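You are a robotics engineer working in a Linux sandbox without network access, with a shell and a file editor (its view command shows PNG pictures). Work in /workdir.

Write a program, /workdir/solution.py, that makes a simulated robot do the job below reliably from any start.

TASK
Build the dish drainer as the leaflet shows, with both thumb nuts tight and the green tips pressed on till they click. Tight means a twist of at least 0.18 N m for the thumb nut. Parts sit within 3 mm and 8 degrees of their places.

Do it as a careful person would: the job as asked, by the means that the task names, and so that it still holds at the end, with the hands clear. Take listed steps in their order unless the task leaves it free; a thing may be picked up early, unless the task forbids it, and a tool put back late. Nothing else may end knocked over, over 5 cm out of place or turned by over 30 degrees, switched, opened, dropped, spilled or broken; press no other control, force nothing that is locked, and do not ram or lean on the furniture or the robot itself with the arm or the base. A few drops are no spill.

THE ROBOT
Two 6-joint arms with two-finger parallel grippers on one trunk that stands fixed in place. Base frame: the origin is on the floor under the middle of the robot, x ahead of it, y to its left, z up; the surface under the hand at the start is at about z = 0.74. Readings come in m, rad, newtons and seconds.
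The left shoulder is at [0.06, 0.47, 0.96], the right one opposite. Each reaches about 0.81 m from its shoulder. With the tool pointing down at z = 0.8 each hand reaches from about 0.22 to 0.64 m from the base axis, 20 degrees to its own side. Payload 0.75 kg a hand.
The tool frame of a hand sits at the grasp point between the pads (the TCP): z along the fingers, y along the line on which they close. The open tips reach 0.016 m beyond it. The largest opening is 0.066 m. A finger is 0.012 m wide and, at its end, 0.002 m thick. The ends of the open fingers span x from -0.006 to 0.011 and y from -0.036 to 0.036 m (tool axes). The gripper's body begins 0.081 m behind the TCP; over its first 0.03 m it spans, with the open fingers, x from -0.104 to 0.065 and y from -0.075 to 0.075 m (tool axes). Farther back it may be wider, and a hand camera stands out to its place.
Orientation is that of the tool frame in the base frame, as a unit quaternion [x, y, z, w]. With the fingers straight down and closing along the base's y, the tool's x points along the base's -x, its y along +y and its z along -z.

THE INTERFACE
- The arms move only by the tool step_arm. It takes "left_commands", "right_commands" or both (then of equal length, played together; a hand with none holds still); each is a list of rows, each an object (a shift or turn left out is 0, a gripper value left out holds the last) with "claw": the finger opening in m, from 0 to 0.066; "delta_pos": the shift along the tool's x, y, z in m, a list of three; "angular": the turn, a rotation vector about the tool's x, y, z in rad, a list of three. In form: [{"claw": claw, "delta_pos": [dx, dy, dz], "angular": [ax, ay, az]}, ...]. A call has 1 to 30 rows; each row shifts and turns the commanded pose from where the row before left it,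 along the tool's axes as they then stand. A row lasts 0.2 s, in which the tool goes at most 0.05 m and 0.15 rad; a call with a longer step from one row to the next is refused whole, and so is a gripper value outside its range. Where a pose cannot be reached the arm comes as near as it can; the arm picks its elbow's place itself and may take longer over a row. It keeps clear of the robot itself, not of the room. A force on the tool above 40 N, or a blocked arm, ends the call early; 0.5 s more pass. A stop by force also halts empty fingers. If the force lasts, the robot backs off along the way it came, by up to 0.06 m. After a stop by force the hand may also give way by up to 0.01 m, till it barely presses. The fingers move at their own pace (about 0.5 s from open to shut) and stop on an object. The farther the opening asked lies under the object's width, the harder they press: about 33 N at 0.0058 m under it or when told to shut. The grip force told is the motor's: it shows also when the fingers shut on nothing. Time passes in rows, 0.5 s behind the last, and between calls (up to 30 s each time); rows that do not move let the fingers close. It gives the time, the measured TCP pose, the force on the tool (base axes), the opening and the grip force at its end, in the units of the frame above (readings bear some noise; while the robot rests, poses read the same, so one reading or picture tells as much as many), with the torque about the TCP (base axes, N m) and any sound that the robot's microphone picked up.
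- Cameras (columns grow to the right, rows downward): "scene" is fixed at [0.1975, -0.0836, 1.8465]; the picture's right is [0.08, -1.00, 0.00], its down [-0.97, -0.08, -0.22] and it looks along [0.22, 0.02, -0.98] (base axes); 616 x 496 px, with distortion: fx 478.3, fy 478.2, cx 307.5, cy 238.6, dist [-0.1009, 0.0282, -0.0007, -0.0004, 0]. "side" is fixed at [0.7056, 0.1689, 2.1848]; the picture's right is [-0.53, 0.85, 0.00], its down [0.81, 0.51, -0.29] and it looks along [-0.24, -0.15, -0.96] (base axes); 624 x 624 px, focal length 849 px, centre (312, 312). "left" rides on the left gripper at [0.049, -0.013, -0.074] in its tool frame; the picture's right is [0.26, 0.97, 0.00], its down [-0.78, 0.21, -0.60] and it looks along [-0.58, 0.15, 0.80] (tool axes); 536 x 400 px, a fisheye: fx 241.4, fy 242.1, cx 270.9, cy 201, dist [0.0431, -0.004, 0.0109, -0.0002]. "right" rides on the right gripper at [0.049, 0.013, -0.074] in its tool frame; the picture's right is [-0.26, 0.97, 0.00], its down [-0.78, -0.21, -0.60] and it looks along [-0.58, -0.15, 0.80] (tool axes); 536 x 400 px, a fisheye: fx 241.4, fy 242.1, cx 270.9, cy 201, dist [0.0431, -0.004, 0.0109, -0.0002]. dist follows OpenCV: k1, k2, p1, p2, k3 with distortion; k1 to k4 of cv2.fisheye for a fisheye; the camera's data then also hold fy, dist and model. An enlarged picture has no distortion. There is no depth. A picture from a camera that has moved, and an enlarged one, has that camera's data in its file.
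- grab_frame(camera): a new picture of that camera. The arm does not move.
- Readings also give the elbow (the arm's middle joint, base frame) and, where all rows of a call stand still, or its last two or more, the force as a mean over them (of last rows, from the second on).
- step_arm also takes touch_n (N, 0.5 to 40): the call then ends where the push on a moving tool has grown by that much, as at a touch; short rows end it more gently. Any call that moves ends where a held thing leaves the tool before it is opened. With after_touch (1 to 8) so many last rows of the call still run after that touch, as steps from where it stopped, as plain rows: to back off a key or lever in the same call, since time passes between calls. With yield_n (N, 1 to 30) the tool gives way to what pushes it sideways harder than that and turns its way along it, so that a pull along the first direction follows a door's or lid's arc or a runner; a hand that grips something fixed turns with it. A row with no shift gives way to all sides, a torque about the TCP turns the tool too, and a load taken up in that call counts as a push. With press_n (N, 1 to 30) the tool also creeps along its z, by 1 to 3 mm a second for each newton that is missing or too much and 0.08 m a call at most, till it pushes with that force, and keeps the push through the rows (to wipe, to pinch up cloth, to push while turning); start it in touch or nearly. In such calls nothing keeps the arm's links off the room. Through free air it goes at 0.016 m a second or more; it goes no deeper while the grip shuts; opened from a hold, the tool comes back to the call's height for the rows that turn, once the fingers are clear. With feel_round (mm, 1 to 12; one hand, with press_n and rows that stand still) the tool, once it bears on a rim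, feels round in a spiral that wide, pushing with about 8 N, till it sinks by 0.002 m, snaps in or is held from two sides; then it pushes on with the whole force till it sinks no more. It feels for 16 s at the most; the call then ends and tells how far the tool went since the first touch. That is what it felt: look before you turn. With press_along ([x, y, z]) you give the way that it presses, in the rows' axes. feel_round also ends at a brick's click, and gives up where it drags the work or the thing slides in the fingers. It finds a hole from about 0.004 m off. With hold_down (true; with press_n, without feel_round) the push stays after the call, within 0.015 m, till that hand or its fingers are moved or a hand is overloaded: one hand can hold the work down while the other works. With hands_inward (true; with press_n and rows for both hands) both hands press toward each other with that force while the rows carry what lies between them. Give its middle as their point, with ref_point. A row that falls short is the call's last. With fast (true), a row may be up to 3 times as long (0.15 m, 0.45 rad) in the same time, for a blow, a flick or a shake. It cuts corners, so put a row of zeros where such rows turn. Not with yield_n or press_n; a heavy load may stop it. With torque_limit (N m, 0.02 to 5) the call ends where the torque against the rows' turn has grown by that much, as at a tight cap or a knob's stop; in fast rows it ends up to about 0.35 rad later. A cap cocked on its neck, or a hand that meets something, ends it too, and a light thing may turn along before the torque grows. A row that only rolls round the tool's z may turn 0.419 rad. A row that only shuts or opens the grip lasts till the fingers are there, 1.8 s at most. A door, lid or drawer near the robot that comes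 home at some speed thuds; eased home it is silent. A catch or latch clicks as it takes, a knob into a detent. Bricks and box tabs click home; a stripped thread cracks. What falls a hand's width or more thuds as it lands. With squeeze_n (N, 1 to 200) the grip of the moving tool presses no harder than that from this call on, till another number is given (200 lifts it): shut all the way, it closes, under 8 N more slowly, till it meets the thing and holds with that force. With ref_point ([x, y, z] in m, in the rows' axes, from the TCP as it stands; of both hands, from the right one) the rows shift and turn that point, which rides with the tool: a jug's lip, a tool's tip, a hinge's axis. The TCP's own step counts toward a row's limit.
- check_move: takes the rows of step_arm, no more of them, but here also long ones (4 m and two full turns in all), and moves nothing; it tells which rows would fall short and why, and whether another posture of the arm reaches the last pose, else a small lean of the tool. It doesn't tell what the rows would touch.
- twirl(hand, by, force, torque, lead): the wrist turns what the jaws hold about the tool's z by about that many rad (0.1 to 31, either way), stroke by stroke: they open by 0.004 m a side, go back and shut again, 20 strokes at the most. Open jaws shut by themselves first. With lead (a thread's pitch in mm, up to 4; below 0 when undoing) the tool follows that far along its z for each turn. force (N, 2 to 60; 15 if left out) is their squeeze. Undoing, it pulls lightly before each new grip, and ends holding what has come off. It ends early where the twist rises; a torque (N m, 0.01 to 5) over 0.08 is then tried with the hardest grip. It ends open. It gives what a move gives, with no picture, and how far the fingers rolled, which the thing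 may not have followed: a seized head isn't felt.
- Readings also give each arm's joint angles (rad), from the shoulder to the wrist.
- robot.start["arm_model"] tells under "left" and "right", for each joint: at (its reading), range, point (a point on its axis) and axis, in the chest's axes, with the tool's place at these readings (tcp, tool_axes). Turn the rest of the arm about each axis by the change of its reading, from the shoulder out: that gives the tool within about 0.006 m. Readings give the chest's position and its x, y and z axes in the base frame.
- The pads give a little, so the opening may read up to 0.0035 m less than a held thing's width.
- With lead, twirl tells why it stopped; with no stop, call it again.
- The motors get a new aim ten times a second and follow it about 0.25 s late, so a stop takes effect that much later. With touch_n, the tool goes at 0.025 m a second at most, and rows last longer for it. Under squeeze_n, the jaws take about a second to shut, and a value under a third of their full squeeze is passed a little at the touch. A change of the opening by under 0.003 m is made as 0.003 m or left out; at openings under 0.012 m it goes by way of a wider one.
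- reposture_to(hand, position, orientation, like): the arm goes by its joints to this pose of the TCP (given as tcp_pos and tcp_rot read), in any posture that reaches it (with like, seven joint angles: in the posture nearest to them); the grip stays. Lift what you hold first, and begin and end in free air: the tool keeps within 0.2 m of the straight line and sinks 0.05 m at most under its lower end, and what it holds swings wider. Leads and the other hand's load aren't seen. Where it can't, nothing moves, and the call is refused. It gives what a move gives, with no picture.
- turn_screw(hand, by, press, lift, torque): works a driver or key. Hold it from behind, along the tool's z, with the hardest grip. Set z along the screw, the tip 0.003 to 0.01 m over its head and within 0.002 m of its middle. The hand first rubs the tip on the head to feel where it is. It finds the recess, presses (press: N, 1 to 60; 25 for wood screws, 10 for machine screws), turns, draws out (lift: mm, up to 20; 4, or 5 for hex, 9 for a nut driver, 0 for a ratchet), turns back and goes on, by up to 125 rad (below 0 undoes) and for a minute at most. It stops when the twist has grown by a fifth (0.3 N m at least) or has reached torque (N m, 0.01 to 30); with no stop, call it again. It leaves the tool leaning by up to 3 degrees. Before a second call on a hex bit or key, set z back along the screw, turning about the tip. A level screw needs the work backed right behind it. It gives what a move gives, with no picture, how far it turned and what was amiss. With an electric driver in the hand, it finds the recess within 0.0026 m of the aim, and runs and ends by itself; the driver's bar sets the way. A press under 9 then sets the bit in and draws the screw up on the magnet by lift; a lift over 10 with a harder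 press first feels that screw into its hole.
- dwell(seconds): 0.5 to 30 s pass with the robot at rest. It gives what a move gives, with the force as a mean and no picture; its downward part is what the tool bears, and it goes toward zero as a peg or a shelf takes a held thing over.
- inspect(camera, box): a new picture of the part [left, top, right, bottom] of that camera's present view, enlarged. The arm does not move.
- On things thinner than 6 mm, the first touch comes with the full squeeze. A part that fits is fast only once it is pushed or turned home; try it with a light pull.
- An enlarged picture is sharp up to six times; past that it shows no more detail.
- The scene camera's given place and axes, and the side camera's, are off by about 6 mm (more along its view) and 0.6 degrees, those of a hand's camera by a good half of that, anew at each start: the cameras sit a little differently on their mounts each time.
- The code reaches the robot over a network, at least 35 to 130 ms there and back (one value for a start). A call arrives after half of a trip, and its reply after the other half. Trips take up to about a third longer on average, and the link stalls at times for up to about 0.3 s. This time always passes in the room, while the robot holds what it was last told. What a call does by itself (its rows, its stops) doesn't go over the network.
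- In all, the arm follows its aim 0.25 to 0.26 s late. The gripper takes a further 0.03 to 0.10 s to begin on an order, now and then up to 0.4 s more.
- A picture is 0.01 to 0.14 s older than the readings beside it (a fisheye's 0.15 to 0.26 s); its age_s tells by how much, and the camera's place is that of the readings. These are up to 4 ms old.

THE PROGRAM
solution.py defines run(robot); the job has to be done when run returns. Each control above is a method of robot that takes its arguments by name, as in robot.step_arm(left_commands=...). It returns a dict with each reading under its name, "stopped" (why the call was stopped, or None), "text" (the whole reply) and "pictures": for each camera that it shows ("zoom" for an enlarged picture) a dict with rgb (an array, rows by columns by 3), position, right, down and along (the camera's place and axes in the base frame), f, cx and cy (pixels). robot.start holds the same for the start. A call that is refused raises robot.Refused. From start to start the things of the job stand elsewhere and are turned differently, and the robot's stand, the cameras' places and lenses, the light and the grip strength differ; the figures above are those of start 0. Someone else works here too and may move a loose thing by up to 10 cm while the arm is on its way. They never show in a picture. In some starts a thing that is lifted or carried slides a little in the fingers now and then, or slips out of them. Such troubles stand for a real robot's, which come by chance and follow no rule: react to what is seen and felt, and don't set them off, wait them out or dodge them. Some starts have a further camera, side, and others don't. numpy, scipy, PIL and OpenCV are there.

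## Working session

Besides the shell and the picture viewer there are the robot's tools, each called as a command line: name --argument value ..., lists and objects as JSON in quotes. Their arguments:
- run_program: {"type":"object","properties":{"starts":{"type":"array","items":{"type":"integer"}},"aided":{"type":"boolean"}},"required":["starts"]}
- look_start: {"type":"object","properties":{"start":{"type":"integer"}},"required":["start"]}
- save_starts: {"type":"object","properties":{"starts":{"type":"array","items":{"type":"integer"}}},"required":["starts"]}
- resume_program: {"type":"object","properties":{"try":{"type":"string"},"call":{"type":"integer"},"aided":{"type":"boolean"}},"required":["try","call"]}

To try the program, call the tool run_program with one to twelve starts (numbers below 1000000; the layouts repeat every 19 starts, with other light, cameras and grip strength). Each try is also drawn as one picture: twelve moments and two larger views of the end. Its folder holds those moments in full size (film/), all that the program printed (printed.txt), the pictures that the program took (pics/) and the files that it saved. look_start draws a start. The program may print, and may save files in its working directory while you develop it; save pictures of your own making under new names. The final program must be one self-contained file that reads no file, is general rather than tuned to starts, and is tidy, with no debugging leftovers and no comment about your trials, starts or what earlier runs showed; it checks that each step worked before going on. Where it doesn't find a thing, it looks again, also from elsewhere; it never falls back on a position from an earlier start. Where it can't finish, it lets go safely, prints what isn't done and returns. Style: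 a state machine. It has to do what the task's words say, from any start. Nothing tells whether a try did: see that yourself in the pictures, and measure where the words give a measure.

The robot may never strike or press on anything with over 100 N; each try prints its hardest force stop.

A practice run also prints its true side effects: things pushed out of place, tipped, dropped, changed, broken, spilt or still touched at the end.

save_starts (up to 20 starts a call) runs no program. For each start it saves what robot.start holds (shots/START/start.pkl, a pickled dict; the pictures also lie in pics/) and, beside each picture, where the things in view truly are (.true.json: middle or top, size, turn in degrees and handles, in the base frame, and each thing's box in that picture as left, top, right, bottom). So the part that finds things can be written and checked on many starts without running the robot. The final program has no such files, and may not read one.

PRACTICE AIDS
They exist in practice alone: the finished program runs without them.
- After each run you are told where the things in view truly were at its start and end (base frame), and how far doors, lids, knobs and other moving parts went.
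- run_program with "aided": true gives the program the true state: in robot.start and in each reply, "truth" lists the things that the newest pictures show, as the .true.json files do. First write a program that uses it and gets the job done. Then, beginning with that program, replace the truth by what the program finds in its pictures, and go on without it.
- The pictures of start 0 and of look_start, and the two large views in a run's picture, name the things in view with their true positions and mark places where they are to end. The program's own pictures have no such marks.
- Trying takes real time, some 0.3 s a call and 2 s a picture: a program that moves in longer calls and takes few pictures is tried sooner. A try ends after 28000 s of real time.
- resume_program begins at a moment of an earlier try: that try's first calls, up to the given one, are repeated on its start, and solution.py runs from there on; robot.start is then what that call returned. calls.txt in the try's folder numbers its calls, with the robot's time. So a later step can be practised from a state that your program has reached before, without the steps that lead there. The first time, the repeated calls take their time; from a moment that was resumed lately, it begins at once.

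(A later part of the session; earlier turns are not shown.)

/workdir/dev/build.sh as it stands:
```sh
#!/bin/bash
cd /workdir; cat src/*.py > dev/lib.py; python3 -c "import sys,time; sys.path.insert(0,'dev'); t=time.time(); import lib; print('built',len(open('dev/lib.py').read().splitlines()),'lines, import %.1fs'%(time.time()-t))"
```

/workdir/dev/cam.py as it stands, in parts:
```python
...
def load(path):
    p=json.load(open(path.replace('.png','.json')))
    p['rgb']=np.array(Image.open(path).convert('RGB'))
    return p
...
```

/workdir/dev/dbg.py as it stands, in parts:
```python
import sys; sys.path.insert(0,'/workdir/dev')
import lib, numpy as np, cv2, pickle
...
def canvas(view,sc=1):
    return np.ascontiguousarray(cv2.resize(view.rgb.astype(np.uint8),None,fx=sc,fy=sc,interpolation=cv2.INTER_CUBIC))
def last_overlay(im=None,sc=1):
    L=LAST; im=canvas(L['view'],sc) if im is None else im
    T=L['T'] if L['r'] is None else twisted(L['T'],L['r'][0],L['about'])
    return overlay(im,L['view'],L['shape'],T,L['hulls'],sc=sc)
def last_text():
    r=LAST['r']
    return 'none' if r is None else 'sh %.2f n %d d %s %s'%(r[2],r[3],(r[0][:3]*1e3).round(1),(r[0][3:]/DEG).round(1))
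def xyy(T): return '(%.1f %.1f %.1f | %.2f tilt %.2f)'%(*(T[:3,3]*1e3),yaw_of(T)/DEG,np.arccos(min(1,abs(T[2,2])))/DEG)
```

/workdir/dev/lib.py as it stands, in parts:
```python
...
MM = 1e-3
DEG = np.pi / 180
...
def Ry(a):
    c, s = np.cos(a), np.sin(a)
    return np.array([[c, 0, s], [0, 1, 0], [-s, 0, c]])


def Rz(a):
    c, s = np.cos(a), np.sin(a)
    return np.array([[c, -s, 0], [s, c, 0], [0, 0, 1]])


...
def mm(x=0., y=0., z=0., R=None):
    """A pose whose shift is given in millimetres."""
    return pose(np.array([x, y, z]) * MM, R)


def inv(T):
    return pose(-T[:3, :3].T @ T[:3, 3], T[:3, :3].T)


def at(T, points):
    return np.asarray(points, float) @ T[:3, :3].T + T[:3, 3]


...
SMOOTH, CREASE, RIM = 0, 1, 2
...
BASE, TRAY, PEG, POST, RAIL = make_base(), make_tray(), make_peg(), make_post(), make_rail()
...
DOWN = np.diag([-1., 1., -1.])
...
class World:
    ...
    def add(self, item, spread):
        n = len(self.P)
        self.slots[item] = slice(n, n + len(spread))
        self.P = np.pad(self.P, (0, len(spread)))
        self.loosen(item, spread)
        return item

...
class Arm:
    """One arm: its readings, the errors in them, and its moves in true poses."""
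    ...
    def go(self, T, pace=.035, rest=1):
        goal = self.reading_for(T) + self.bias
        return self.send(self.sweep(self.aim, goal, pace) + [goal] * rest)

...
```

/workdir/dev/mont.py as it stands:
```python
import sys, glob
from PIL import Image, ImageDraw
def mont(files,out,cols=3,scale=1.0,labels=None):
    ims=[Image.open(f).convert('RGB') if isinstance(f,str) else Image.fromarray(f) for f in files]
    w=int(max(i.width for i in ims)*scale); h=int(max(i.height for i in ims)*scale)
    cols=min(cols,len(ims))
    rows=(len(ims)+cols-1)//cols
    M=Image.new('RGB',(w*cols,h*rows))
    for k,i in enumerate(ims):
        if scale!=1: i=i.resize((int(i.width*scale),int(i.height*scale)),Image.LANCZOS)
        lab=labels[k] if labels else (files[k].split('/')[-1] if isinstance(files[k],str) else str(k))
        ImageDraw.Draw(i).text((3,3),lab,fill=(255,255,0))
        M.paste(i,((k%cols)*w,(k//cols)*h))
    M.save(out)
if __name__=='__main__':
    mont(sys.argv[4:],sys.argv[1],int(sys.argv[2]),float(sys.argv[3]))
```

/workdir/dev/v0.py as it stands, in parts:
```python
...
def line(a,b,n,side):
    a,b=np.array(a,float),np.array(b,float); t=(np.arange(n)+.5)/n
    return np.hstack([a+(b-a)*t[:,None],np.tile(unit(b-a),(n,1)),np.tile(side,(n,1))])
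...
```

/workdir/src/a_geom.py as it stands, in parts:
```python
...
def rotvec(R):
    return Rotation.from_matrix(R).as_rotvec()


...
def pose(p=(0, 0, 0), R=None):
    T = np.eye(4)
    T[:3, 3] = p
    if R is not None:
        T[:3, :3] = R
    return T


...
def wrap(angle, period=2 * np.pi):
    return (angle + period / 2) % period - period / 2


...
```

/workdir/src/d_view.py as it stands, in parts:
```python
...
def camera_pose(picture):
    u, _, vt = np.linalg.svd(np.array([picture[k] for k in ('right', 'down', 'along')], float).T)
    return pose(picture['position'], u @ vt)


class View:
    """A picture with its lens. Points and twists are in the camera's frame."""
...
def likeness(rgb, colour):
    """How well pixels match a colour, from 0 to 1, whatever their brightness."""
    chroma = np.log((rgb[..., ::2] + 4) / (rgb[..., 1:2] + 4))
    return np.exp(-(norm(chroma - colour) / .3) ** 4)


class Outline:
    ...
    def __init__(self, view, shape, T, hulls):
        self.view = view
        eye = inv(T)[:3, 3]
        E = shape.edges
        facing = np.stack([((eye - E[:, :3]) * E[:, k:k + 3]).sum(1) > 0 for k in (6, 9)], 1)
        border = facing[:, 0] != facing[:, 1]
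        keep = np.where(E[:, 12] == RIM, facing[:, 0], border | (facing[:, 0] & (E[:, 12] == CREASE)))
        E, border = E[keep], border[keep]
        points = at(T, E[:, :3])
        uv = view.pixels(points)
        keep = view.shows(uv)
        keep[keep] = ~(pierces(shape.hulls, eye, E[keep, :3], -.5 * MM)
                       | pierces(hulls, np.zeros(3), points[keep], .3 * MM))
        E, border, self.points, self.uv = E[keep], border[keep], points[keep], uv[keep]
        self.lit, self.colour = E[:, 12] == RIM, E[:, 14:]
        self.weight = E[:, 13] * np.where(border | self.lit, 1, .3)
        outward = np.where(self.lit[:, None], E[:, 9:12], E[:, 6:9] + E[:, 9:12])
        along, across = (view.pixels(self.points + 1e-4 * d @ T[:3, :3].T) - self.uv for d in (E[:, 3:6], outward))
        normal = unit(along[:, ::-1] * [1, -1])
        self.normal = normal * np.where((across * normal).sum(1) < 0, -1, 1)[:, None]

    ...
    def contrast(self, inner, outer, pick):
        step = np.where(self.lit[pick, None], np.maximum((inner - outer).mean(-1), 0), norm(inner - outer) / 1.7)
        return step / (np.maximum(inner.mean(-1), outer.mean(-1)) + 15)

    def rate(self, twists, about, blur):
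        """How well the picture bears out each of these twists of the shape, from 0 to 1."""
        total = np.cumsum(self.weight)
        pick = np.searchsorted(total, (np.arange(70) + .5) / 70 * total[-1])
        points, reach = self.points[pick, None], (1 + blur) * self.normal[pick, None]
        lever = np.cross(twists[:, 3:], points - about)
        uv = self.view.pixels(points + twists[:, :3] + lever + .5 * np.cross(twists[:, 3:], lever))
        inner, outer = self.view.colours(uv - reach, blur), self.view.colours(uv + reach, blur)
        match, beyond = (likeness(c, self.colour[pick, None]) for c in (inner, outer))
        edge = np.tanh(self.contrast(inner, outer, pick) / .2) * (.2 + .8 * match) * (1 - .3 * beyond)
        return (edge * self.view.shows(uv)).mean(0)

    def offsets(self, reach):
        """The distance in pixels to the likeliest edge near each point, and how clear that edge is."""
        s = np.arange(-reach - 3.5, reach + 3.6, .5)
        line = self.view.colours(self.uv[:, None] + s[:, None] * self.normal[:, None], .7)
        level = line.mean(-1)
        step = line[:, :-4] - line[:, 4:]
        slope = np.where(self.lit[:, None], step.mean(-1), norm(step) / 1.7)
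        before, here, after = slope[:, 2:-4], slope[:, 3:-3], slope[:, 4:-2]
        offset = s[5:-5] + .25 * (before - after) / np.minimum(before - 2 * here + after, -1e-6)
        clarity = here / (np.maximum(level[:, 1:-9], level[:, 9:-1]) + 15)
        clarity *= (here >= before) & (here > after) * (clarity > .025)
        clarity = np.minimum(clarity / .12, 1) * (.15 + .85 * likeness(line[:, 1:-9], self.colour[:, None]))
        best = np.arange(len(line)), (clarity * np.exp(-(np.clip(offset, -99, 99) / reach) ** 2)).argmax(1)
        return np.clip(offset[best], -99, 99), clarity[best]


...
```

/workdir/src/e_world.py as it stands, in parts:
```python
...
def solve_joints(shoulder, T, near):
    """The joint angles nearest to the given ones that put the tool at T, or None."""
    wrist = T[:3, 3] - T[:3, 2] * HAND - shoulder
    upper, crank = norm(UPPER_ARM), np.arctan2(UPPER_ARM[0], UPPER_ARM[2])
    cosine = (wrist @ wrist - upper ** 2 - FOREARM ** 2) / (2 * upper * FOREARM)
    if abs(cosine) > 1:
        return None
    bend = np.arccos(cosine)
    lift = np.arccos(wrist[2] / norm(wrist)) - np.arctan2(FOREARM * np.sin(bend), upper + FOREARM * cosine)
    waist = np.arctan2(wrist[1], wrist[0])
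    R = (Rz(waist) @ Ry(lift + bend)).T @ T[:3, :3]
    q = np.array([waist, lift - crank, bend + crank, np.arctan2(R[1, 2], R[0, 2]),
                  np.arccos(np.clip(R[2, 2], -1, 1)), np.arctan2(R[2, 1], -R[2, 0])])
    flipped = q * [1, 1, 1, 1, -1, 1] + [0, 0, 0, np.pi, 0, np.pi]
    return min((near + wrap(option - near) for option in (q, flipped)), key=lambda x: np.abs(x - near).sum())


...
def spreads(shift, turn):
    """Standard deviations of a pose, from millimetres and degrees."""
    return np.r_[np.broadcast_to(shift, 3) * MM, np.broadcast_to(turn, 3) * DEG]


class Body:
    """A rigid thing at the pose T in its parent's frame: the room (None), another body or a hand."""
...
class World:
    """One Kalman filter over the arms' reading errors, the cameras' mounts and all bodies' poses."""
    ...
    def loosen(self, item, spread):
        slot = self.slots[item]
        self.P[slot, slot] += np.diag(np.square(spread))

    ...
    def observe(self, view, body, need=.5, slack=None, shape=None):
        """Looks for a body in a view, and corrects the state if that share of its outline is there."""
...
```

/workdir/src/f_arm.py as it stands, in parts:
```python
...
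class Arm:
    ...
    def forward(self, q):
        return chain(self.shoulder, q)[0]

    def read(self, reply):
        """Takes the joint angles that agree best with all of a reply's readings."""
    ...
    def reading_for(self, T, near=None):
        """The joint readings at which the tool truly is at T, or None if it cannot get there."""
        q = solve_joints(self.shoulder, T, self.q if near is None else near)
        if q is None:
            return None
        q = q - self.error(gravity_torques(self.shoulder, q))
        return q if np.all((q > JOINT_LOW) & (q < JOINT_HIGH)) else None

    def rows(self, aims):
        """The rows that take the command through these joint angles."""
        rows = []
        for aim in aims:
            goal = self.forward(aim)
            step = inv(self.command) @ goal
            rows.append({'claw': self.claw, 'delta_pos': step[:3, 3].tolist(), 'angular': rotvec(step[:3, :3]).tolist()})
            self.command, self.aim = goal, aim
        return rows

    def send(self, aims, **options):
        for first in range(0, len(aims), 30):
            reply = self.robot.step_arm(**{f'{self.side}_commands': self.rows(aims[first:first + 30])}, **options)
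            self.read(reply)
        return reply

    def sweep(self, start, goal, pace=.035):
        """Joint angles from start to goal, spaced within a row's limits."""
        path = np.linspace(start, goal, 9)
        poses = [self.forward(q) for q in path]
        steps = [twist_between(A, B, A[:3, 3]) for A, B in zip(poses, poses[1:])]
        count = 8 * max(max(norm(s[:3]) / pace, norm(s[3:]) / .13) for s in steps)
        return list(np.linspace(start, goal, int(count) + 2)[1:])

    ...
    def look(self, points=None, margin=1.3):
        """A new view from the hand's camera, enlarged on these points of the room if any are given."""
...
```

View /workdir/pics/m.png

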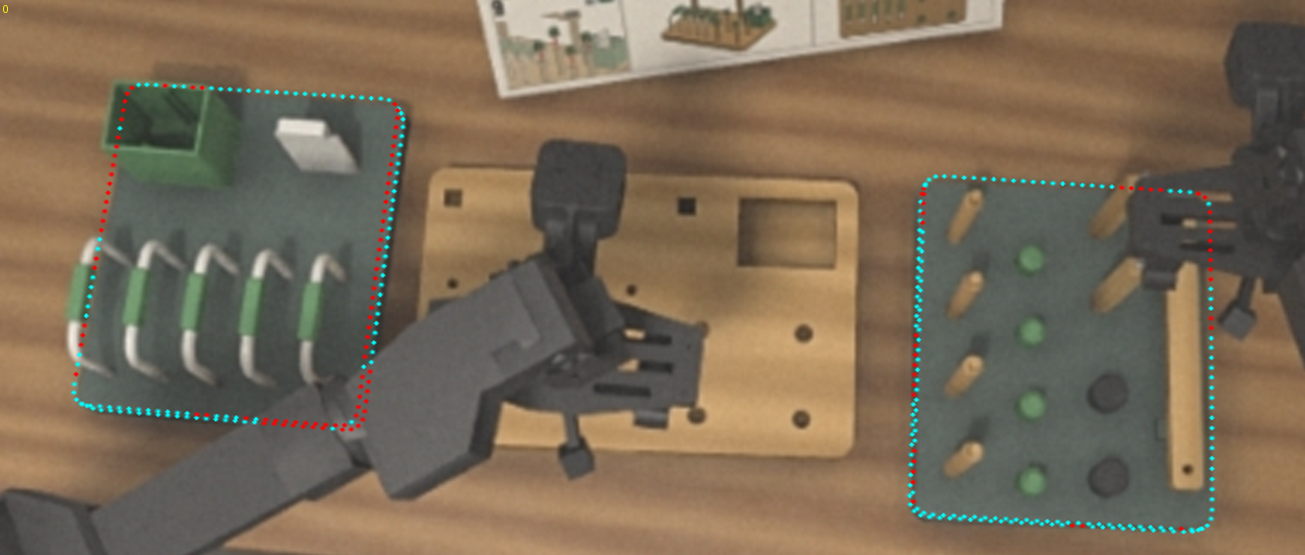

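```bash
cd /workdir; python3 - <<'E'
import re
p='src/d_view.py'; s=open(p).read()
s=s.replace("""        self.lit, self.colour = E[:, 12] == RIM, E[:, 14:]
        self.weight = E[:, 13] * np.where(border | self.lit, 1, .3)
""","""        self.lit, self.colour = E[:, 12] == RIM, E[:, 14:]
        self.border = border & ~self.lit
        self.weight = E[:, 13] * np.where(border | self.lit, 1, .3)
""")
s=s.replace("""        match, beyond = (likeness(c, self.colour[pick, None]) for c in (inner, outer))
        edge = np.tanh(self.contrast(inner, outer, pick) / .2) * (.2 + .8 * match) * (1 - .3 * beyond)
""","""        edge = np.tanh(self.contrast(inner, outer, pick) / .2) * self.colour_fit(inner, outer, pick)
""")
s=s.replace("""    def rate(self, twists""","""    def colour_fit(self, inner, outer, pick):
        match, beyond = (likeness(c, self.colour[pick, None]) for c in (inner, outer))
        return (.15 + .85 * match) * (1 - .45 * beyond * self.border[pick, None])

    def rate(self, twists""")
s=s.replace("""np.minimum(clarity / .12, 1) * (.15 + .85 * likeness(line[:, 1:-9], self.colour[:, None]))""","""np.minimum(clarity / .12, 1) * self.colour_fit(line[:, 1:-9], line[:, 9:-1], slice(None))""")
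open(p,'w').write(s)
E
dev/build.sh
cat >> dev/dbg.py <<'E'
class Rec:
    def __init__(s,robot): s.r=robot; s.start=robot.start; s.Refused=robot.Refused; s.log=[('start',{},robot.start)]; s.n=0; s.last=robot.start
    def __getattr__(s,k):
        f=getattr(s.r,k)
        def g(**kw):
            r=f(**kw); s.log.append((k,kw,r)); s.n+=1
            if 'clock' in r: s.last=r
            return r
        return g
    def mark(s,*a): s.log.append(('mark',a,None))
    def save(s): pickle.dump(s.log,open('log.pkl','wb'))
def facing(tilt=0,yaw=0): return Rz(yaw*DEG)@Ry(-tilt*DEG)@DOWN
LAY={'L':[('hoop%d'%k,'HOOP',mm(-88+44*k,-60,-15)) for k in range(5)]+[('cup','CUP',mm(-55,80,0)),('div','DIVIDER',mm(60,80,-15,Rz(np.pi/2)))],
 'R':[('peg%d'%k,'PEG',mm(-85,-95+62*k,-15)) for k in range(4)]+[('tip%d'%k,'TIP',mm(-28,-105+58*k,0)) for k in range(4)]+[('post0','POST',mm(30,40,-15)),('post1','POST',mm(30,100,-15)),('nut0','NUT',mm(30,-100,0)),('nut1','NUT',mm(30,-35,0)),('rail','RAIL',mm(90,0,8,Rz(np.pi/2)))]}
def setup(robot):
    w=World(); A={s:Arm(robot,w,s) for s in('left','right')}
    p=robot.start['pictures']['scene']; cam=w.add(Body('scene',None,None,camera_pose(p)),spreads((6,6,9),.6)); v=View(p,cam); B={}
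    for n,sh,y,z in(('base',BASE,0,765),('L',TRAY,320,760),('R',TRAY,-320,760)):
        if n!='base': y+=B['base'].T[1,3]/MM
        B[n]=w.add(Body(n,sh,None,mm(450,y,z,Rz(-np.pi/2))),spreads((60,60,.3),(.02,.02,7)))
        w.observe(v,B[n],need=.3); w.loosen(B[n],spreads((4,4,0),(0,0,.5)))
    for t in LAY:
        for n,sh,T in LAY[t]: B[n]=w.add(Body(n,getattr(lib,sh),B[t],T),spreads((2,2,.2),(1,1,2)))
    return w,A,B
E
cat > solution.py <<'E'
import sys; sys.path.insert(0,'/workdir/dev')
from dbg import *
def run(robot):
    robot=Rec(robot); w,A,B=setup(robot); f=open('out.txt','w')
    def P(*a): print(*a,file=f,flush=True)
    ims=[]
    def at_(a,pt,dist,tilt,yaw):
        R=facing(tilt,yaw); T=pose(pt-R[:,2]*dist,R)
        if a.reading_for(T) is None: P('unreach',pt,dist,tilt,yaw); return False
        a.go(T,rest=3); return True
    def see(a,names,zoom=None):
        v=a.look(zoom); robot.mark('view',a.side,names); im=canvas(v)
        for n in names:
            ok=w.observe(v,B[n],.4); last_overlay(im); P(a.side,n,ok,last_text(),xyy(B[n].pose()))
        ims.append(im)
    L,R=A['left'],A['right']
    b=B['base'].pose()[:3,3]
    for a,t in((L,'L'),(R,'R')):
        s=a.sign; c=B[t].pose()[:3,3]
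        for dx,dy,d,ti,ya in((.03,.05,.2,5,0),(.02,.06,.2,25,-30*s),(0,.1,.17,0,50*s),(0,.08,.17,15,-80*s),(.0,.03,.15,35,-45*s),(.03,.12,.25,-10,-20*s)):
            if at_(a,b+[dx,dy*s,0],d,ti,ya): see(a,['base'])
        if s>0:
            tg=[('hoop2',.08),('div',.06),('cup',.06)]
        else: tg=[('peg1',.08),('post0',.1),('nut1',.01),('tip2',.02),('rail',0)]
        for k,(ti,ya) in enumerate(((0,0),(35,0),(40,-60*s),(30,50*s))):
            if at_(a,c+[.02,0,0],.24,ti,ya): see(a,[t])
            for n,z in tg:
                p=B[n].pose()[:3,3]*[1,1,0]+[0,0,.76+z/2]
                if at_(a,p+facing(ti,ya)[:,0]*-.02,(.93-p[2])/np.cos(ti*DEG),ti,ya):
                    see(a,[t]); v=a.look(at(B[n].pose(),B[n].shape.edges[:,:3])); robot.mark('zoom',a.side,n)
        a.go(pose((.33,.4*s,1.02),DOWN))
        P(a.side,'err',a.errors[0]/DEG,a.errors[1]*1e3,a.camera.T[:3,3]*1e3)
    robot.save()
    for k in range(0,len(ims),12): mont(ims[k:k+12],'m%d.png'%(k//12),4,.9)
    # repeatability
    D=[]
    for a,pt in((R,(.36,-.14,.95)),(L,(.38,.1,.95))):
        q=a.reading_for(pose(pt,facing(0 if a is R else 20)))
        r=robot.reposture_to(hand=a.side,position=list(pt),orientation=Rotation.from_matrix(a.forward(q)[:3,:3]).as_quat().tolist()); print(r['text'][:300]); a.read(r)
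        a.command=pose(pt,a.forward(q)[:3,:3]); a.aim=q=solve_joints(a.shoulder,a.command,q)
        P('repost',r['clock'],(a.q-q)*1e3)
        rng=np.random.default_rng(0)
        back=-np.array([12,50,35,25,25,25])*1e-3
        for mode in range(3):
            for k in range(10):
                g=q+rng.uniform(-4e-3,4e-3,6)
                path=[[g+back]*2+[g],[g+back]*2+[g+back*x for x in(.7,.4,.2,0)],[g+back*1.5]*2+[g+back*x for x in(.5,.1,0)]][mode]
                r=a.send(path); q1=a.q.copy(); r=a.send([g]); D.append((a.side,mode,q1-g,a.q-g,r['clock']))
        a.go(pose((.33,.4*a.sign,1.02),DOWN))
    pickle.dump(D,open('rep.pkl','wb'))
E
```

```text
built 696 lines, import 0.4s
```

run_program --starts '[1,3]'

```text
start 1: the program crashed; ended at 45 s after 43 calls; force stops 0; side effects: none; picture: runs/007_start1/film.png
truly, at the start (base frame, m): dish drainer base middle [0.4, 0.015, 0.752], turned -92.0 degrees; plate hoop middle [0.368, 0.415, 0.793], turned -90.0 degrees; plate hoop middle [0.368, 0.371, 0.793], turned -90.0 degrees; plate hoop middle [0.368, 0.327, 0.793], turned -90.0 degrees; plate hoop middle [0.368, 0.283, 0.793], turned -90.0 degrees; plate hoop middle [0.368, 0.239, 0.793], turned -90.0 degrees; bottle peg middle [0.335, -0.248, 0.801], turned -90.0 degrees; bottle peg middle [0.397, -0.248, 0.801], turned -90.0 degrees; bottle peg middle [0.459, -0.248, 0.801], turned -90.0 degrees; bottle peg middle [0.521, -0.247, 0.801], turned -90.0 degrees; rail post middle [0.53, -0.362, 0.818], turned -90.0 degrees; rail post middle [0.47, -0.363, 0.818], turned -90.0 degrees; cloth rail middle [0.43, -0.423, 0.774], turned 0.0 degrees; cutlery cup middle [0.508, 0.38, 0.8], turned -90.0 degrees; cup divider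 middle [0.505, 0.265, 0.795], turned 0.0 degrees; peg tip middle [0.325, -0.305, 0.771], turned -90.0 degrees
truly, at the end (base frame, m): dish drainer base middle [0.4, 0.015, 0.752], turned -92.0 degrees; plate hoop middle [0.368, 0.415, 0.793], turned -90.0 degrees; plate hoop middle [0.368, 0.371, 0.793], turned -90.0 degrees; plate hoop middle [0.368, 0.327, 0.793], turned -90.0 degrees; plate hoop middle [0.368, 0.283, 0.793], turned -90.0 degrees; plate hoop middle [0.368, 0.239, 0.793], turned -90.0 degrees; bottle peg middle [0.335, -0.248, 0.801], turned -90.0 degrees; bottle peg middle [0.397, -0.248, 0.801], turned -90.0 degrees; bottle peg middle [0.459, -0.248, 0.801], turned -90.0 degrees; bottle peg middle [0.521, -0.247, 0.801], turned -90.0 degrees; rail post middle [0.53, -0.362, 0.818], turned -90.0 degrees; rail post middle [0.47, -0.363, 0.818], turned -90.0 degrees; cloth rail middle [0.43, -0.423, 0.774], turned 0.0 degrees; cutlery cup middle [0.508, 0.38, 0.8], turned -90.0 degrees; cup divider middle [0.505, 0.265, 0.795], turned 0.0 degrees; peg tip middle [0.325, -0.305, 0.771], turned -90.0 degrees
Traceback (most recent call last):
  File "solution.py", line 31, in run
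    a.go(pose((.33,.4*s,1.02),DOWN))
    ~~~~^^^^^^^^^^^^^^^^^^^^^^^^^^^^
  File "/workdir/dev/lib.py", line 683, in go
    goal = self.reading_for(T) + self.bias
           ~~~~~~~~~~~~~~~~~~~~^~~~~~~~~~~
TypeError: unsupported operand type(s) for +: 'NoneType' and 'float'

start 3: the program crashed; ended at 108 s after 104 calls; force stops 0; side effects: none; picture: runs/007_start3/film.png
truly, at the start (base frame, m): dish drainer base middle [0.466, 0.003, 0.752], turned -91.0 degrees; plate hoop middle [0.368, 0.415, 0.793], turned -90.0 degrees; plate hoop middle [0.368, 0.371, 0.793], turned -90.0 degrees; plate hoop middle [0.368, 0.327, 0.793], turned -90.0 degrees; plate hoop middle [0.368, 0.283, 0.793], turned -90.0 degrees; plate hoop middle [0.368, 0.239, 0.793], turned -90.0 degrees; bottle peg middle [0.315, -0.236, 0.801], turned -94.0 degrees; bottle peg middle [0.377, -0.24, 0.801], turned -94.0 degrees; bottle peg middle [0.438, -0.244, 0.801], turned -94.0 degrees; bottle peg middle [0.5, -0.247, 0.801], turned -94.0 degrees; rail post middle [0.502, -0.363, 0.818], turned -94.0 degrees; rail post middle [0.442, -0.359, 0.818], turned -94.0 degrees; cloth rail middle [0.399, -0.416, 0.774], turned -4.0 degrees; cutlery cup middle [0.508, 0.38, 0.8], turned -90.0 degrees; cup divider middle [0.505, 0.265, 0.795], turned 0.0 degrees; peg tip middle [0.301, -0.292, 0.771], turned -94.0 degrees
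truly, at the end (base frame, m): dish drainer base middle [0.466, 0.003, 0.752], turned -91.0 degrees; plate hoop middle [0.368, 0.415, 0.793], turned -90.0 degrees; plate hoop middle [0.368, 0.371, 0.793], turned -90.0 degrees; plate hoop middle [0.368, 0.327, 0.793], turned -90.0 degrees; plate hoop middle [0.368, 0.283, 0.793], turned -90.0 degrees; plate hoop middle [0.368, 0.239, 0.793], turned -90.0 degrees; bottle peg middle [0.315, -0.236, 0.801], turned -94.0 degrees; bottle peg middle [0.377, -0.24, 0.801], turned -94.0 degrees; bottle peg middle [0.438, -0.244, 0.801], turned -94.0 degrees; bottle peg middle [0.5, -0.247, 0.801], turned -94.0 degrees; rail post middle [0.502, -0.363, 0.818], turned -94.0 degrees; rail post middle [0.442, -0.359, 0.818], turned -94.0 degrees; cloth rail middle [0.399, -0.416, 0.774], turned -4.0 degrees; cutlery cup middle [0.508, 0.38, 0.8], turned -90.0 degrees; cup divider middle [0.505, 0.265, 0.795], turned 0.0 degrees; peg tip middle [0.301, -0.292, 0.771], turned -94.0 degrees
Traceback (most recent call last):
  File "solution.py", line 31, in run
    a.go(pose((.33,.4*s,1.02),DOWN))
    ~~~~^^^^^^^^^^^^^^^^^^^^^^^^^^^^
  File "/workdir/dev/lib.py", line 683, in go
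    goal = self.reading_for(T) + self.bias
           ~~~~~~~~~~~~~~~~~~~~^~~~~~~~~~~
TypeError: unsupported operand type(s) for +: 'NoneType' and 'float'
```

```bash
cd /workdir; cut -c1-150 runs/007_start1/out.txt; head -14 runs/007_start3/out.txt| cut -c1-150;  tail -32 runs/007_start3/out.txt | cut -c1-150
```

```text
left base True sh 0.99 n 306 d [ 9.5 -2.3  3.8] [-2.6 -0.1  5.4] (408.5 18.4 765.0 | -93.28 tilt 0.00)
left base True sh 0.98 n 331 d [-0.3  0.3  2.3] [-0.   0.3  0.3] (405.3 15.9 765.0 | -92.90 tilt 0.00)
left base True sh 0.99 n 196 d [ 1.1 -1.  -1. ] [0. 0. 0.] (405.5 13.9 765.0 | -92.79 tilt 0.00)
left base True sh 0.99 n 331 d [-0.8 -1.7 -0.7] [ 0.2 -0.   0.1] (406.1 13.3 765.0 | -92.72 tilt 0.00)
left base True sh 0.96 n 337 d [-0.5  0.3  0.4] [-0.  0. -0.] (405.5 13.5 765.0 | -92.74 tilt 0.00)
unreach [0.44 0.14 0.77] 0.25 -10 -20
left L True sh 0.88 n 46 d [ 1.3 -3.  -1.6] [-0.   0.1 -0.1] (432.8 324.2 759.9 | -90.30 tilt 0.00)
left L True sh 0.85 n 47 d [-0.7  0.   0.1] [ 0. -0.  0.] (433.0 323.8 759.9 | -90.33 tilt 0.00)
left L True sh 1.00 n 46 d [0.6 1.  0.5] [-0. -0. -0.] (433.5 322.9 759.9 | -90.27 tilt 0.00)
left L True sh 0.97 n 32 d [ 1.  -0.7  0.2] [0.  0.1 0.1] (432.8 323.1 759.9 | -90.26 tilt 0.00)
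left L True sh 0.96 n 44 d [-1.  -0.3 -0.5] [ 0.1  0.  -0.2] (432.5 322.9 759.9 | -90.24 tilt 0.00)
left L True sh 0.93 n 56 d [-0.5  0.3  0.1] [-0. -0. -0.] (432.5 323.0 759.9 | -90.23 tilt 0.00)
left L True sh 1.00 n 31 d [ 0.1  0.1 -0.1] [ 0.  -0.   0.1] (432.5 322.8 759.9 | -90.24 tilt 0.00)
left L True sh 0.94 n 28 d [ 1.3 -0.8 -0.4] [0.1 0.1 0.2] (432.3 322.9 759.9 | -90.21 tilt 0.00)
left L True sh 0.87 n 62 d [ 2.2 -2.1 -1.1] [0.3 0.1 0.2] (432.2 323.6 759.7 | -90.16 tilt 0.01)
left L True sh 0.90 n 77 d [ 0.8 -0.4 -0.4] [0.1 0.1 0. ] (432.3 323.8 759.7 | -90.15 tilt 0.01)
left L True sh 0.84 n 28 d [ 0.3 -0.  -0.3] [0. 0. 0.] (432.5 323.7 759.7 | -90.14 tilt 0.01)
left L True sh 0.75 n 42 d [ 0.7 -0.2 -0.2] [0.  0.1 0. ] (432.4 323.7 759.7 | -90.12 tilt 0.01)
unreach [0.46 0.33 0.76] 0.24 30 50
unreach [0.38 0.34 0.81] 0.15011106998930268 30 50
unreach [0.52 0.28 0.8 ] 0.1616580753730952 30 50
unreach [0.52 0.39 0.8 ] 0.1616580753730952 30 50
unreach [0.49 0.05 0.76] 0.2 5 0
left base True sh 0.97 n 311 d [-8.5  3.2 -3.1] [ 1.  -0.5 -2.4] (466.8 4.1 765.0 | -90.23 tilt 0.00)
left base True sh 1.00 n 214 d [-5.5  4.4  5. ] [-0.1  0.1 -0.2] (467.1 6.2 765.0 | -90.29 tilt 0.00)
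left base True sh 0.99 n 325 d [ 1.  -0.7 -0.6] [ 0.1 -0.   0.1] (466.3 7.9 765.0 | -90.38 tilt 0.00)
left base True sh 0.95 n 345 d [-0.2  0.2 -0. ] [-0.  0.  0.] (466.0 7.7 765.0 | -90.37 tilt 0.00)
unreach [0.49 0.12 0.76] 0.25 -10 -20
left L True sh 0.87 n 49 d [1.8 1.4 2. ] [ 0.  -0.3  0.4] (427.3 330.9 759.9 | -89.79 tilt 0.00)
left L True sh 0.96 n 47 d [-0.2 -0.6 -0.3] [ 0.   0.1 -0.1] (426.9 330.5 759.9 | -89.72 tilt 0.00)
left L True sh 0.98 n 46 d [-0.   0.3  0.4] [-0.  -0.1 -0. ] (426.8 330.3 759.9 | -89.68 tilt 0.00)
left L True sh 1.00 n 33 d [ 0.  -0.5  0.2] [0.  0.1 0. ] (426.6 330.4 759.9 | -89.67 tilt 0.00)
left L True sh 0.94 n 48 d [-0.1 -0.1  0.2] [ 0.  -0.1 -0. ] (426.9 330.4 759.9 | -89.69 tilt 0.00)
left L True sh 0.97 n 62 d [-0.4  0.1 -0.1] [ 0.   0.  -0.1] (426.7 330.5 759.9 | -89.69 tilt 0.00)
left L True sh 1.00 n 30 d [-0.2  0.  -0.1] [ 0.  0. -0.] (426.7 330.6 759.9 | -89.69 tilt 0.00)
left L True sh 0.91 n 31 d [ 0.2 -0.6 -0.5] [ 0.1 -0.   0. ] (426.7 330.3 759.9 | -89.68 tilt 0.01)
left L True sh 0.85 n 32 d [-0.1 -0.  -0.2] [ 0.  0. -0.] (426.7 330.2 759.9 | -89.73 tilt 0.01)
left err [-0.35 -0.13 -0.05  2.52  0.32 -0.15] [ 0.    0.23  1.42 -0.83  0.61  0.  ] [ 50.66  -9.49 -72.13]
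unreach [ 0.49 -0.05  0.76] 0.2 5 0
right base True sh 0.99 n 319 d [-9.2  1.4 -1.9] [ 1.9 -2.2  4.2] (466.5 8.2 765.1 | -90.32 tilt 0.00)
right base True sh 0.99 n 208 d [-2.   3.4  6.6] [-0.4 -0.2 -0.1] (465.0 6.9 765.2 | -90.50 tilt 0.00)
right base True sh 0.97 n 324 d [-1.  -1.4 -0.3] [ 0.3 -0.1 -0.2] (465.0 6.8 765.2 | -90.49 tilt 0.00)
right base True sh 0.94 n 329 d [ 1. -1.  0.] [0.1 0.1 0.1] (465.0 6.6 765.2 | -90.45 tilt 0.01)
unreach [ 0.49 -0.12  0.76] 0.25 -10 20
right R True sh 0.97 n 74 d [-1.4  0.9  1.2] [-0. -0. -0.] (406.7 -324.6 760.0 | -93.38 tilt 0.00)
right R True sh 0.99 n 61 d [1.1 0.1 0.2] [ 0.1 -0.  -0.1] (406.9 -324.0 759.9 | -93.36 tilt 0.00)
right R True sh 0.97 n 60 d [0.6 0.3 1. ] [-0.1 -0.1 -0.1] (408.4 -323.3 759.9 | -93.21 tilt 0.01)
right R True sh 0.98 n 65 d [-0.5 -0.2  0.1] [-0.  -0.1 -0. ] (408.5 -323.4 759.9 | -93.20 tilt 0.01)
right R True sh 0.92 n 32 d [ 0.1 -0.1 -0.1] [ 0.  0. -0.] (408.5 -323.3 759.9 | -93.18 tilt 0.01)
right R True sh 0.88 n 54 d [-0.1  0.5  0.6] [-0.1 -0.1  0. ] (408.7 -323.4 759.9 | -93.16 tilt 0.01)
right R True sh 0.58 n 64 d [-0.1  1.2 -0.8] [-0.1 -0.1 -0.1] (407.3 -323.9 759.7 | -93.20 tilt 0.01)
right R True sh 1.00 n 59 d [ 0.9  0.1 -0.3] [-0.  -0.   0.1] (406.8 -323.9 759.7 | -93.26 tilt 0.01)
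right R True sh 0.91 n 57 d [-0.3 -0.2 -0.2] [ 0.  -0.1  0.1] (406.8 -324.0 759.7 | -93.28 tilt 0.01)
right R True sh 0.89 n 72 d [-0.4  0.4  0. ] [-0.  -0.1 -0.1] (406.6 -324.2 759.7 | -93.29 tilt 0.01)
right R True sh 0.93 n 28 d [0.4 0.2 0.1] [-0.   0.   0.1] (406.6 -324.2 759.7 | -93.28 tilt 0.01)
right R True sh 0.91 n 63 d [-0.4 -0.7 -0.4] [ 0.1 -0.1  0. ] (406.6 -324.2 759.7 | -93.29 tilt 0.01)
right R True sh 0.76 n 85 d [-0.3 -0.   0.2] [-0.  -0.1  0.2] (406.8 -324.1 759.7 | -93.28 tilt 0.01)
right R True sh 0.93 n 47 d [ 0.9 -0.3 -0.1] [-0.  -0.   0.1] (406.7 -324.2 759.7 | -93.27 tilt 0.01)
right R True sh 0.86 n 66 d [ 0.  -0.2  0.1] [ 0. -0.  0.] (406.7 -324.1 759.7 | -93.27 tilt 0.01)
right R True sh 0.77 n 101 d [-0.6 -0.3 -0.4] [ 0.  -0.1 -0. ] (406.6 -324.2 759.7 | -93.27 tilt 0.01)
right R True sh 0.81 n 72 d [0.5 0.  0.2] [-0.   0.   0.1] (406.6 -324.1 759.7 | -93.27 tilt 0.01)
right R True sh 0.73 n 101 d [-1.8 -0.5 -0.4] [ 0.1 -0.1 -0. ] (406.6 -324.2 759.7 | -93.22 tilt 0.01)
unreach [ 0.43 -0.32  0.76] 0.24 30 -50
unreach [ 0.39 -0.25  0.81] 0.15011106998930268 30 -50
unreach [ 0.46 -0.37  0.82] 0.13856406460551016 30 -50
unreach [ 0.38 -0.37  0.78] 0.19052558883257653 30 -50
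unreach [ 0.43 -0.31  0.78] 0.18475208614068026 30 -50
unreach [ 0.41 -0.43  0.77] 0.19629909152447278 30 -50
```

```bash
cd /workdir; python3 - <<'E'
p='src/e_world.py'; s=open(p).read()
s=s.replace("""    return min((near + wrap(option - near) for option in (q, flipped)), key=lambda x: np.abs(x - near).sum())
""","""    return min(wrap(q), wrap(flipped), key=lambda x: np.abs(x - near).sum() + 20 * np.any(np.abs(x) > 2.9))
""")
open(p,'w').write(s)
p='src/f_arm.py'; s=open(p).read()
s=s.replace("""            self.read(reply)
        return reply
""","""            self.read(reply)
        self.aim = solve_joints(self.shoulder, self.command, self.q)
        return reply
""")
open(p,'w').write(s)
p='solution.py'; s=open(p).read()
s=s.replace("(30,50*s))","(15,50*s))")
open(p,'w').write(s)
E
dev/build.sh
```

```text
built 697 lines, import 0.4s
```

run_program --starts '[1,4]'

```text
start 1: the program crashed; ended at 183 s after 176 calls; force stops 0; side effects: none; picture: runs/008_start1/film.png
truly, at the start (base frame, m): dish drainer base middle [0.4, 0.015, 0.752], turned -92.0 degrees; plate hoop middle [0.368, 0.415, 0.793], turned -90.0 degrees; plate hoop middle [0.368, 0.371, 0.793], turned -90.0 degrees; plate hoop middle [0.368, 0.327, 0.793], turned -90.0 degrees; plate hoop middle [0.368, 0.283, 0.793], turned -90.0 degrees; plate hoop middle [0.368, 0.239, 0.793], turned -90.0 degrees; bottle peg middle [0.335, -0.248, 0.801], turned -90.0 degrees; bottle peg middle [0.397, -0.248, 0.801], turned -90.0 degrees; bottle peg middle [0.459, -0.248, 0.801], turned -90.0 degrees; bottle peg middle [0.521, -0.247, 0.801], turned -90.0 degrees; rail post middle [0.53, -0.362, 0.818], turned -90.0 degrees; rail post middle [0.47, -0.363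, 0.818], turned -90.0 degrees; cloth rail middle [0.43, -0.423, 0.774], turned 0.0 degrees; cutlery cup middle [0.508, 0.38, 0.8], turned -90.0 degrees; cup divider middle [0.505, 0.265, 0.795], turned 0.0 degrees; peg tip middle [0.325, -0.305, 0.771], turned -90.0 degrees
truly, at the end (base frame, m): dish drainer base middle [0.4, 0.015, 0.752], turned -92.0 degrees; plate hoop middle [0.368, 0.415, 0.793], turned -90.0 degrees; plate hoop middle [0.368, 0.371, 0.793], turned -90.0 degrees; plate hoop middle [0.368, 0.327, 0.793], turned -90.0 degrees; plate hoop middle [0.368, 0.283, 0.793], turned -90.0 degrees; plate hoop middle [0.368, 0.239, 0.793], turned -90.0 degrees; bottle peg middle [0.335, -0.248, 0.801], turned -90.0 degrees; bottle peg middle [0.397, -0.248, 0.801], turned -90.0 degrees; bottle peg middle [0.459, -0.248, 0.801], turned -90.0 degrees; bottle peg middle [0.521, -0.247, 0.801], turned -90.0 degrees; rail post middle [0.53, -0.362, 0.818], turned -90.0 degrees; rail post middle [0.47, -0.363, 0.818], turned -90.0 degrees; cloth rail middle [0.43, -0.423, 0.774], turned 0.0 degrees; cutlery cup middle [0.508, 0.38, 0.8], turned -90.0 degrees; cup divider middle [0.505, 0.265, 0.795], turned 0.0 degrees; peg tip middle [0.325, -0.305, 0.771], turned -90.0 degrees
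clock: 139.3
left_tcp_pos: [0.3266, 0.4074, 1.019]
left_tcp_rot: [0.043, 0.999, 0.03, -0.008]
left_wrist_force: [0.0, 0.5, -0.5]
left_ft_torque: [-0.02, 0.02, 0.03]
left_width: 0.0659
left_grip_force: 0.0
left_joint angles: [0.271, -0.251, 0.0, 1.979, -0.056, 1.443, 0.19]
left_elbow: [0.0441, 0.4751
Traceback (most recent call last):
  File "solution.py", line 48, in run
    r=a.send(path); q1=a.q.copy(); r=a.send([g]); D.append((a.side,mode,q1-g,a.q-g,r['clock']))
  File "/workdir/dev/lib.py", line 670, in send
    reply = self.robot.step_arm(**{f'{self.side}_commands': self.rows(aims[first:first + 30])}, **options)
  File "/workdir/dev/dbg.py", line 37, in g
    r=f(**kw); s.log.append((k,kw,r)); s.n+=1
Refused: row 1 steps farther than a row can; nothing moved

start 4: the program crashed; ended at 181 s after 174 calls; force stops 0; side effects: none; picture: runs/008_start4/film.png
truly, at the start (base frame, m): dish drainer base middle [0.448, 0.014, 0.752], turned -93.0 degrees; plate hoop middle [0.383, 0.415, 0.793], turned -90.0 degrees; plate hoop middle [0.383, 0.371, 0.793], turned -90.0 degrees; plate hoop middle [0.383, 0.327, 0.793], turned -90.0 degrees; plate hoop middle [0.382, 0.283, 0.793], turned -90.0 degrees; plate hoop middle [0.382, 0.239, 0.793], turned -90.0 degrees; bottle peg middle [0.315, -0.242, 0.801], turned -88.0 degrees; bottle peg middle [0.377, -0.24, 0.801], turned -88.0 degrees; bottle peg middle [0.439, -0.238, 0.801], turned -88.0 degrees; bottle peg middle [0.501, -0.235, 0.801], turned -88.0 degrees; rail post middle [0.514, -0.35, 0.818], turned -88.0 degrees; rail post middle [0.454, -0.352, 0.818], turned -88.0 degrees; cloth rail middle [0.416, -0.414, 0.774], turned 2.0 degrees; cutlery cup middle [0.523, 0.38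, 0.8], turned -90.0 degrees; cup divider middle [0.519, 0.265, 0.795], turned 0.0 degrees; peg tip middle [0.307, -0.3, 0.771], turned -88.0 degrees
truly, at the end (base frame, m): dish drainer base middle [0.448, 0.014, 0.752], turned -93.0 degrees; plate hoop middle [0.383, 0.415, 0.793], turned -90.0 degrees; plate hoop middle [0.383, 0.371, 0.793], turned -90.0 degrees; plate hoop middle [0.383, 0.327, 0.793], turned -90.0 degrees; plate hoop middle [0.382, 0.283, 0.793], turned -90.0 degrees; plate hoop middle [0.382, 0.239, 0.793], turned -90.0 degrees; bottle peg middle [0.315, -0.242, 0.801], turned -88.0 degrees; bottle peg middle [0.377, -0.24, 0.801], turned -88.0 degrees; bottle peg middle [0.439, -0.238, 0.801], turned -88.0 degrees; bottle peg middle [0.501, -0.235, 0.801], turned -88.0 degrees; rail post middle [0.514, -0.35, 0.818], turned -88.0 degrees; rail post middle [0.454, -0.352, 0.818], turned -88.0 degrees; cloth rail middle [0.416, -0.414, 0.774], turned 2.0 degrees; cutlery cup middle [0.523, 0.38, 0.8], turned -90.0 degrees; cup divider middle [0.519, 0.265, 0.795], turned 0.0 degrees; peg tip middle [0.307, -0.3, 0.771], turned -88.0 degrees
clock: 136.2
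left_tcp_pos: [0.3297, 0.3936, 1.0211]
left_tcp_rot: [-0.011, 0.999, -0.032, -0.002]
left_wrist_force: [0.3, -0.3, 0.2]
left_ft_torque: [0.0, 0.05, 0.02]
left_width: 0.066
left_grip_force: 0.1
left_joint angles: [0.23, -0.257, 0.0, 1.977, 0.066, 1.412, 0.241]
left_elbow: [0.0419, 0.474,
Traceback (most recent call last):
  File "solution.py", line 48, in run
    r=a.send(path); q1=a.q.copy(); r=a.send([g]); D.append((a.side,mode,q1-g,a.q-g,r['clock']))
  File "/workdir/dev/lib.py", line 670, in send
    reply = self.robot.step_arm(**{f'{self.side}_commands': self.rows(aims[first:first + 30])}, **options)
  File "/workdir/dev/dbg.py", line 37, in g
    r=f(**kw); s.log.append((k,kw,r)); s.n+=1
Refused: row 1 steps farther than a row can; nothing moved
```

```bash
cd /workdir; python3 - <<'E'
p='src/f_arm.py'; s=open(p).read()
old=s[s.index("    def rows(self, aims):"):s.index("    def sweep(")]
new='''    def rows(self, aims):
        """The rows that take the command through these joint angles."""
        rows = []
        for aim in aims:
            for q in self.sweep(self.aim, aim, .045):
                goal = self.forward(q)
                step = inv(self.command) @ goal
                rows.append({'claw': self.claw, 'delta_pos': step[:3, 3].tolist(),
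                             'angular': rotvec(step[:3, :3]).tolist()})
                self.command = goal
            self.aim = aim
        return rows

    def send(self, aims, **options):
        rows = self.rows(aims)
        for first in range(0, len(rows), 30):
            reply = self.robot.step_arm(**{f'{self.side}_commands': rows[first:first + 30]}, **options)
            self.read(reply)
        self.aim = solve_joints(self.shoulder, self.command, self.q)
        return reply

'''
s=s.replace(old,new)
open(p,'w').write(s)
E
dev/build.sh
cat > solution.py <<'E'
import sys; sys.path.insert(0,'/workdir/dev')
from dbg import *
def run(robot):
    w,A,B=setup(robot); L,R=A['left'],A['right']
    L.go(pose((.33,.4,1.02),DOWN))
    D=[];C=[]
    for a,pt in((R,(.36,-.14,.93)),(L,(.38,.1,.93))):
        q=a.reading_for(pose(pt,facing(0 if a is R else 20))); a.go(a.forward(q))
        r=robot.reposture_to(hand=a.side,position=list(pt),orientation=Rotation.from_matrix(a.forward(q)[:3,:3]).as_quat().tolist()); a.read(r)
        a.command=pose(pt,a.forward(q)[:3,:3]); a.aim=q=solve_joints(a.shoulder,a.command,q)
        for k in range(8):
            C.append((a.side,r['clock'],a.q-q,r[a.side+'_wrist_force'],r[a.side+'_ft_torque'])); r=robot.dwell(seconds=[1,1,2,2,4,8,8,1][k]); a.read(r)
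        rng=np.random.default_rng(0)
        back=-np.array([12,50,30,25,25,25])*1e-3
        for mode in range(3):
            for k in range(12):
                g=q+rng.uniform(-4e-3,4e-3,6)
                path=[[g+back]*2+[g],[g+back]*2+[g+back*x for x in(.7,.4,.2,0)],[g+back]*2+[g+back*x for x in(.45,.25,.15,.1,.05,0,0)]][mode]
                r=a.send(path); q1=a.q.copy(); F=np.r_[r[a.side+'_wrist_force'],r[a.side+'_ft_torque']]; r=a.send([g]); D.append((a.side,mode,q1-g,a.q-g,r['clock'],q,F))
        a.go(pose((.33,.4*a.sign,1.02),DOWN))
    pickle.dump((D,C),open('rep.pkl','wb'))
E
cat > dev/t3.py <<'E'
from dbg import *
def replay(path,cb=None):
    log=pickle.load(open(path,'rb'))
    class RB: start=log[0][2]
    w,A,B=setup(RB); out=[]
    for i,(k,kw,r) in enumerate(log):
        if k=='step_arm':
            for s in A:
                if s+'_commands' in kw: A[s].read(r)
        if k=='mark':
            a=A[kw[1]]; v=View(list(log[i-1][2]['pictures'].values())[0],a.camera)
            if kw[0]=='view':
                for n in kw[2]: w.observe(v,B[n],.4)
            else: cb(w,A,B,a,v,kw[2])
    return w,A,B
if __name__=='__main__':
    ims={}
    def cb(w,A,B,a,v,n):
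        ok=w.observe(v,B[n],.3); print(n,ok,last_text(),xyy(B[n].T)); ims.setdefault(n,[]).append(last_overlay())
    replay('/workdir/runs/008_start1/log.pkl',cb)
    mont(sum([ims[n][:4] for n in('hoop2','div','cup')],[]),'/workdir/pics/m.png',4,.9)
    mont(sum([ims[n][:4] for n in('peg1','post0','nut1','tip2')],[]),'/workdir/pics/m2.png',4,.9)
E
cd dev; python3 t3.py
```

```text
built 701 lines, import 0.4s
hoop2 True sh 0.63 n 137 d [1.8 0.7 0.8] [-0.1  0.3 -0. ] (-2.3 -59.4 -15.1 | 0.19 tilt 0.26)
div True sh 0.55 n 73 d [ 0.8 -1.3 -0.8] [1.6 0.5 0.4] (59.3 76.0 -15.0 | 89.91 tilt 1.67)
cup True sh 0.85 n 100 d [ 0.1 -0.6  0.5] [ 0.5 -0.  -0. ] (-54.8 79.3 -0.4 | 0.05 tilt 0.45)
hoop2 True sh 0.72 n 122 d [ 0.2 -0.1  0. ] [ 0.  0. -0.] (-2.4 -59.6 -15.1 | 0.14 tilt 0.36)
div True sh 0.55 n 77 d [-0.  -0.2  0.3] [-0. -0.  0.] (59.3 76.1 -15.1 | 89.91 tilt 1.72)
cup True sh 0.83 n 121 d [-0.1  0.5  0.3] [-0.  -0.   0.2] (-55.1 79.3 -0.2 | 0.05 tilt 0.51)
hoop2 True sh 0.56 n 112 d [-0.3 -0.   0.1] [-0.   0.   0.1] (-2.4 -59.7 -15.1 | 0.08 tilt 0.32)
div True sh 0.58 n 81 d [-0.   0.2  0.1] [-0.1  0.3 -0.2] (59.4 76.0 -15.1 | 90.19 tilt 1.79)
cup True sh 0.81 n 125 d [-0.   0.3  0.3] [0.2 0.  0.1] (-55.2 79.4 -0.1 | -0.00 tilt 0.51)
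hoop2 True sh 0.58 n 133 d [ 0.2 -0.1 -0.3] [0.  0.  0.1] (-2.3 -59.9 -15.1 | 0.05 tilt 0.35)
div True sh 0.58 n 77 d [ 0.4  0.2 -0. ] [0.  0.  0.2] (59.3 75.7 -15.1 | 90.13 tilt 1.90)
cup True sh 0.79 n 118 d [ 0.1 -0.3  0.6] [0. 0. 0.] (-55.2 79.3 -0.2 | 0.00 tilt 0.48)
peg1 True sh 0.76 n 67 d [0.6 0.1 0.3] [-0.2 -0.  -0.1] (-85.4 -32.4 -15.1 | 0.08 tilt 0.19)
post0 True sh 0.97 n 80 d [0.4 0.1 0.2] [-0.   0.2 -0.2] (29.6 40.4 -15.1 | 0.28 tilt 0.05)
nut1 True sh 0.36 n 28 d [-2.   4.9  3.7] [ 0.7 -0.2  0.1] (33.4 -29.7 -0.0 | -0.16 tilt 0.66)
tip2 True sh 0.48 n 41 d [0.5 0.1 0.2] [-0.5 -0.2  0.1] (-28.4 11.4 -0.1 | -0.21 tilt 0.53)
rail True sh 1.00 n 120 d [0.2 0.3 0.2] [-0.  -0.1 -0.2] (89.9 0.4 8.0 | 90.12 tilt 0.20)
peg1 True sh 0.68 n 57 d [-0.1 -0.2 -0.1] [ 0.1  0.3 -0.1] (-85.4 -32.7 -15.2 | 0.36 tilt 0.14)
post0 True sh 0.84 n 80 d [ 0.  0. -0.] [ 0.   0.2 -0.1] (29.5 40.4 -15.1 | 0.53 tilt 0.08)
nut1 False sh 0.13 n 26 d [ 0.1 -0.1 -0.1] [ 0.2 -0.1 -0. ] (33.4 -29.9 -0.0 | -0.18 tilt 0.62)
tip2 False sh 0.21 n 40 d [-0.1  0.   0. ] [-0.1  0.2 -0.2] (-28.4 11.3 -0.1 | -0.20 tilt 0.54)
rail True sh 0.99 n 133 d [0.3 0.3 0.1] [-0.1  0.   0.3] (89.8 0.5 8.1 | 90.04 tilt 0.14)
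peg1 True sh 0.67 n 65 d [ 0. -0. -0.] [ 0.1  0.3 -0. ] (-85.4 -32.8 -15.3 | 0.72 tilt 0.10)
post0 True sh 0.87 n 80 d [-0.  -0.1 -0.1] [ 0.  -0.   0.2] (29.5 40.1 -15.2 | 0.49 tilt 0.11)
nut1 False sh 0.06 n 25 d [-0.1  0.   0. ] [ 0.   0.1 -0.1] (33.5 -29.8 -0.0 | -0.16 tilt 0.64)
tip2 True sh 0.31 n 39 d [ 0.  -0.2 -0.1] [-0.1  0.  -0.2] (-28.3 11.3 -0.2 | -0.14 tilt 0.72)
rail True sh 0.87 n 136 d [ 1.6  0.3 -0. ] [ 0.2 -0.  -0.1] (89.6 -0.2 8.7 | 90.09 tilt 0.19)
peg1 True sh 0.81 n 65 d [ 0.4 -0.4  0.2] [ 0.   0.3 -0.3] (-85.5 -32.6 -15.5 | 1.28 tilt 0.06)
post0 True sh 0.92 n 79 d [ 0.1 -0.1 -0.1] [ 0. -0.  0.] (29.5 40.2 -15.3 | 0.51 tilt 0.12)
nut1 False sh 0.12 n 24 d [-0.3 -0.1 -0.1] [ 0.2 -0.4  0.3] (33.5 -29.8 -0.0 | -0.13 tilt 0.67)
tip2 False sh 0.29 n 46 d [0.1 0.5 0.1] [ 0.2 -0.3  0.8] (-28.3 11.4 -0.2 | -0.07 tilt 0.71)
rail True sh 0.97 n 134 d [ 0.2 -0.   0.4] [-0.1  0.1  0. ] (89.6 0.1 8.6 | 90.11 tilt 0.24)
```

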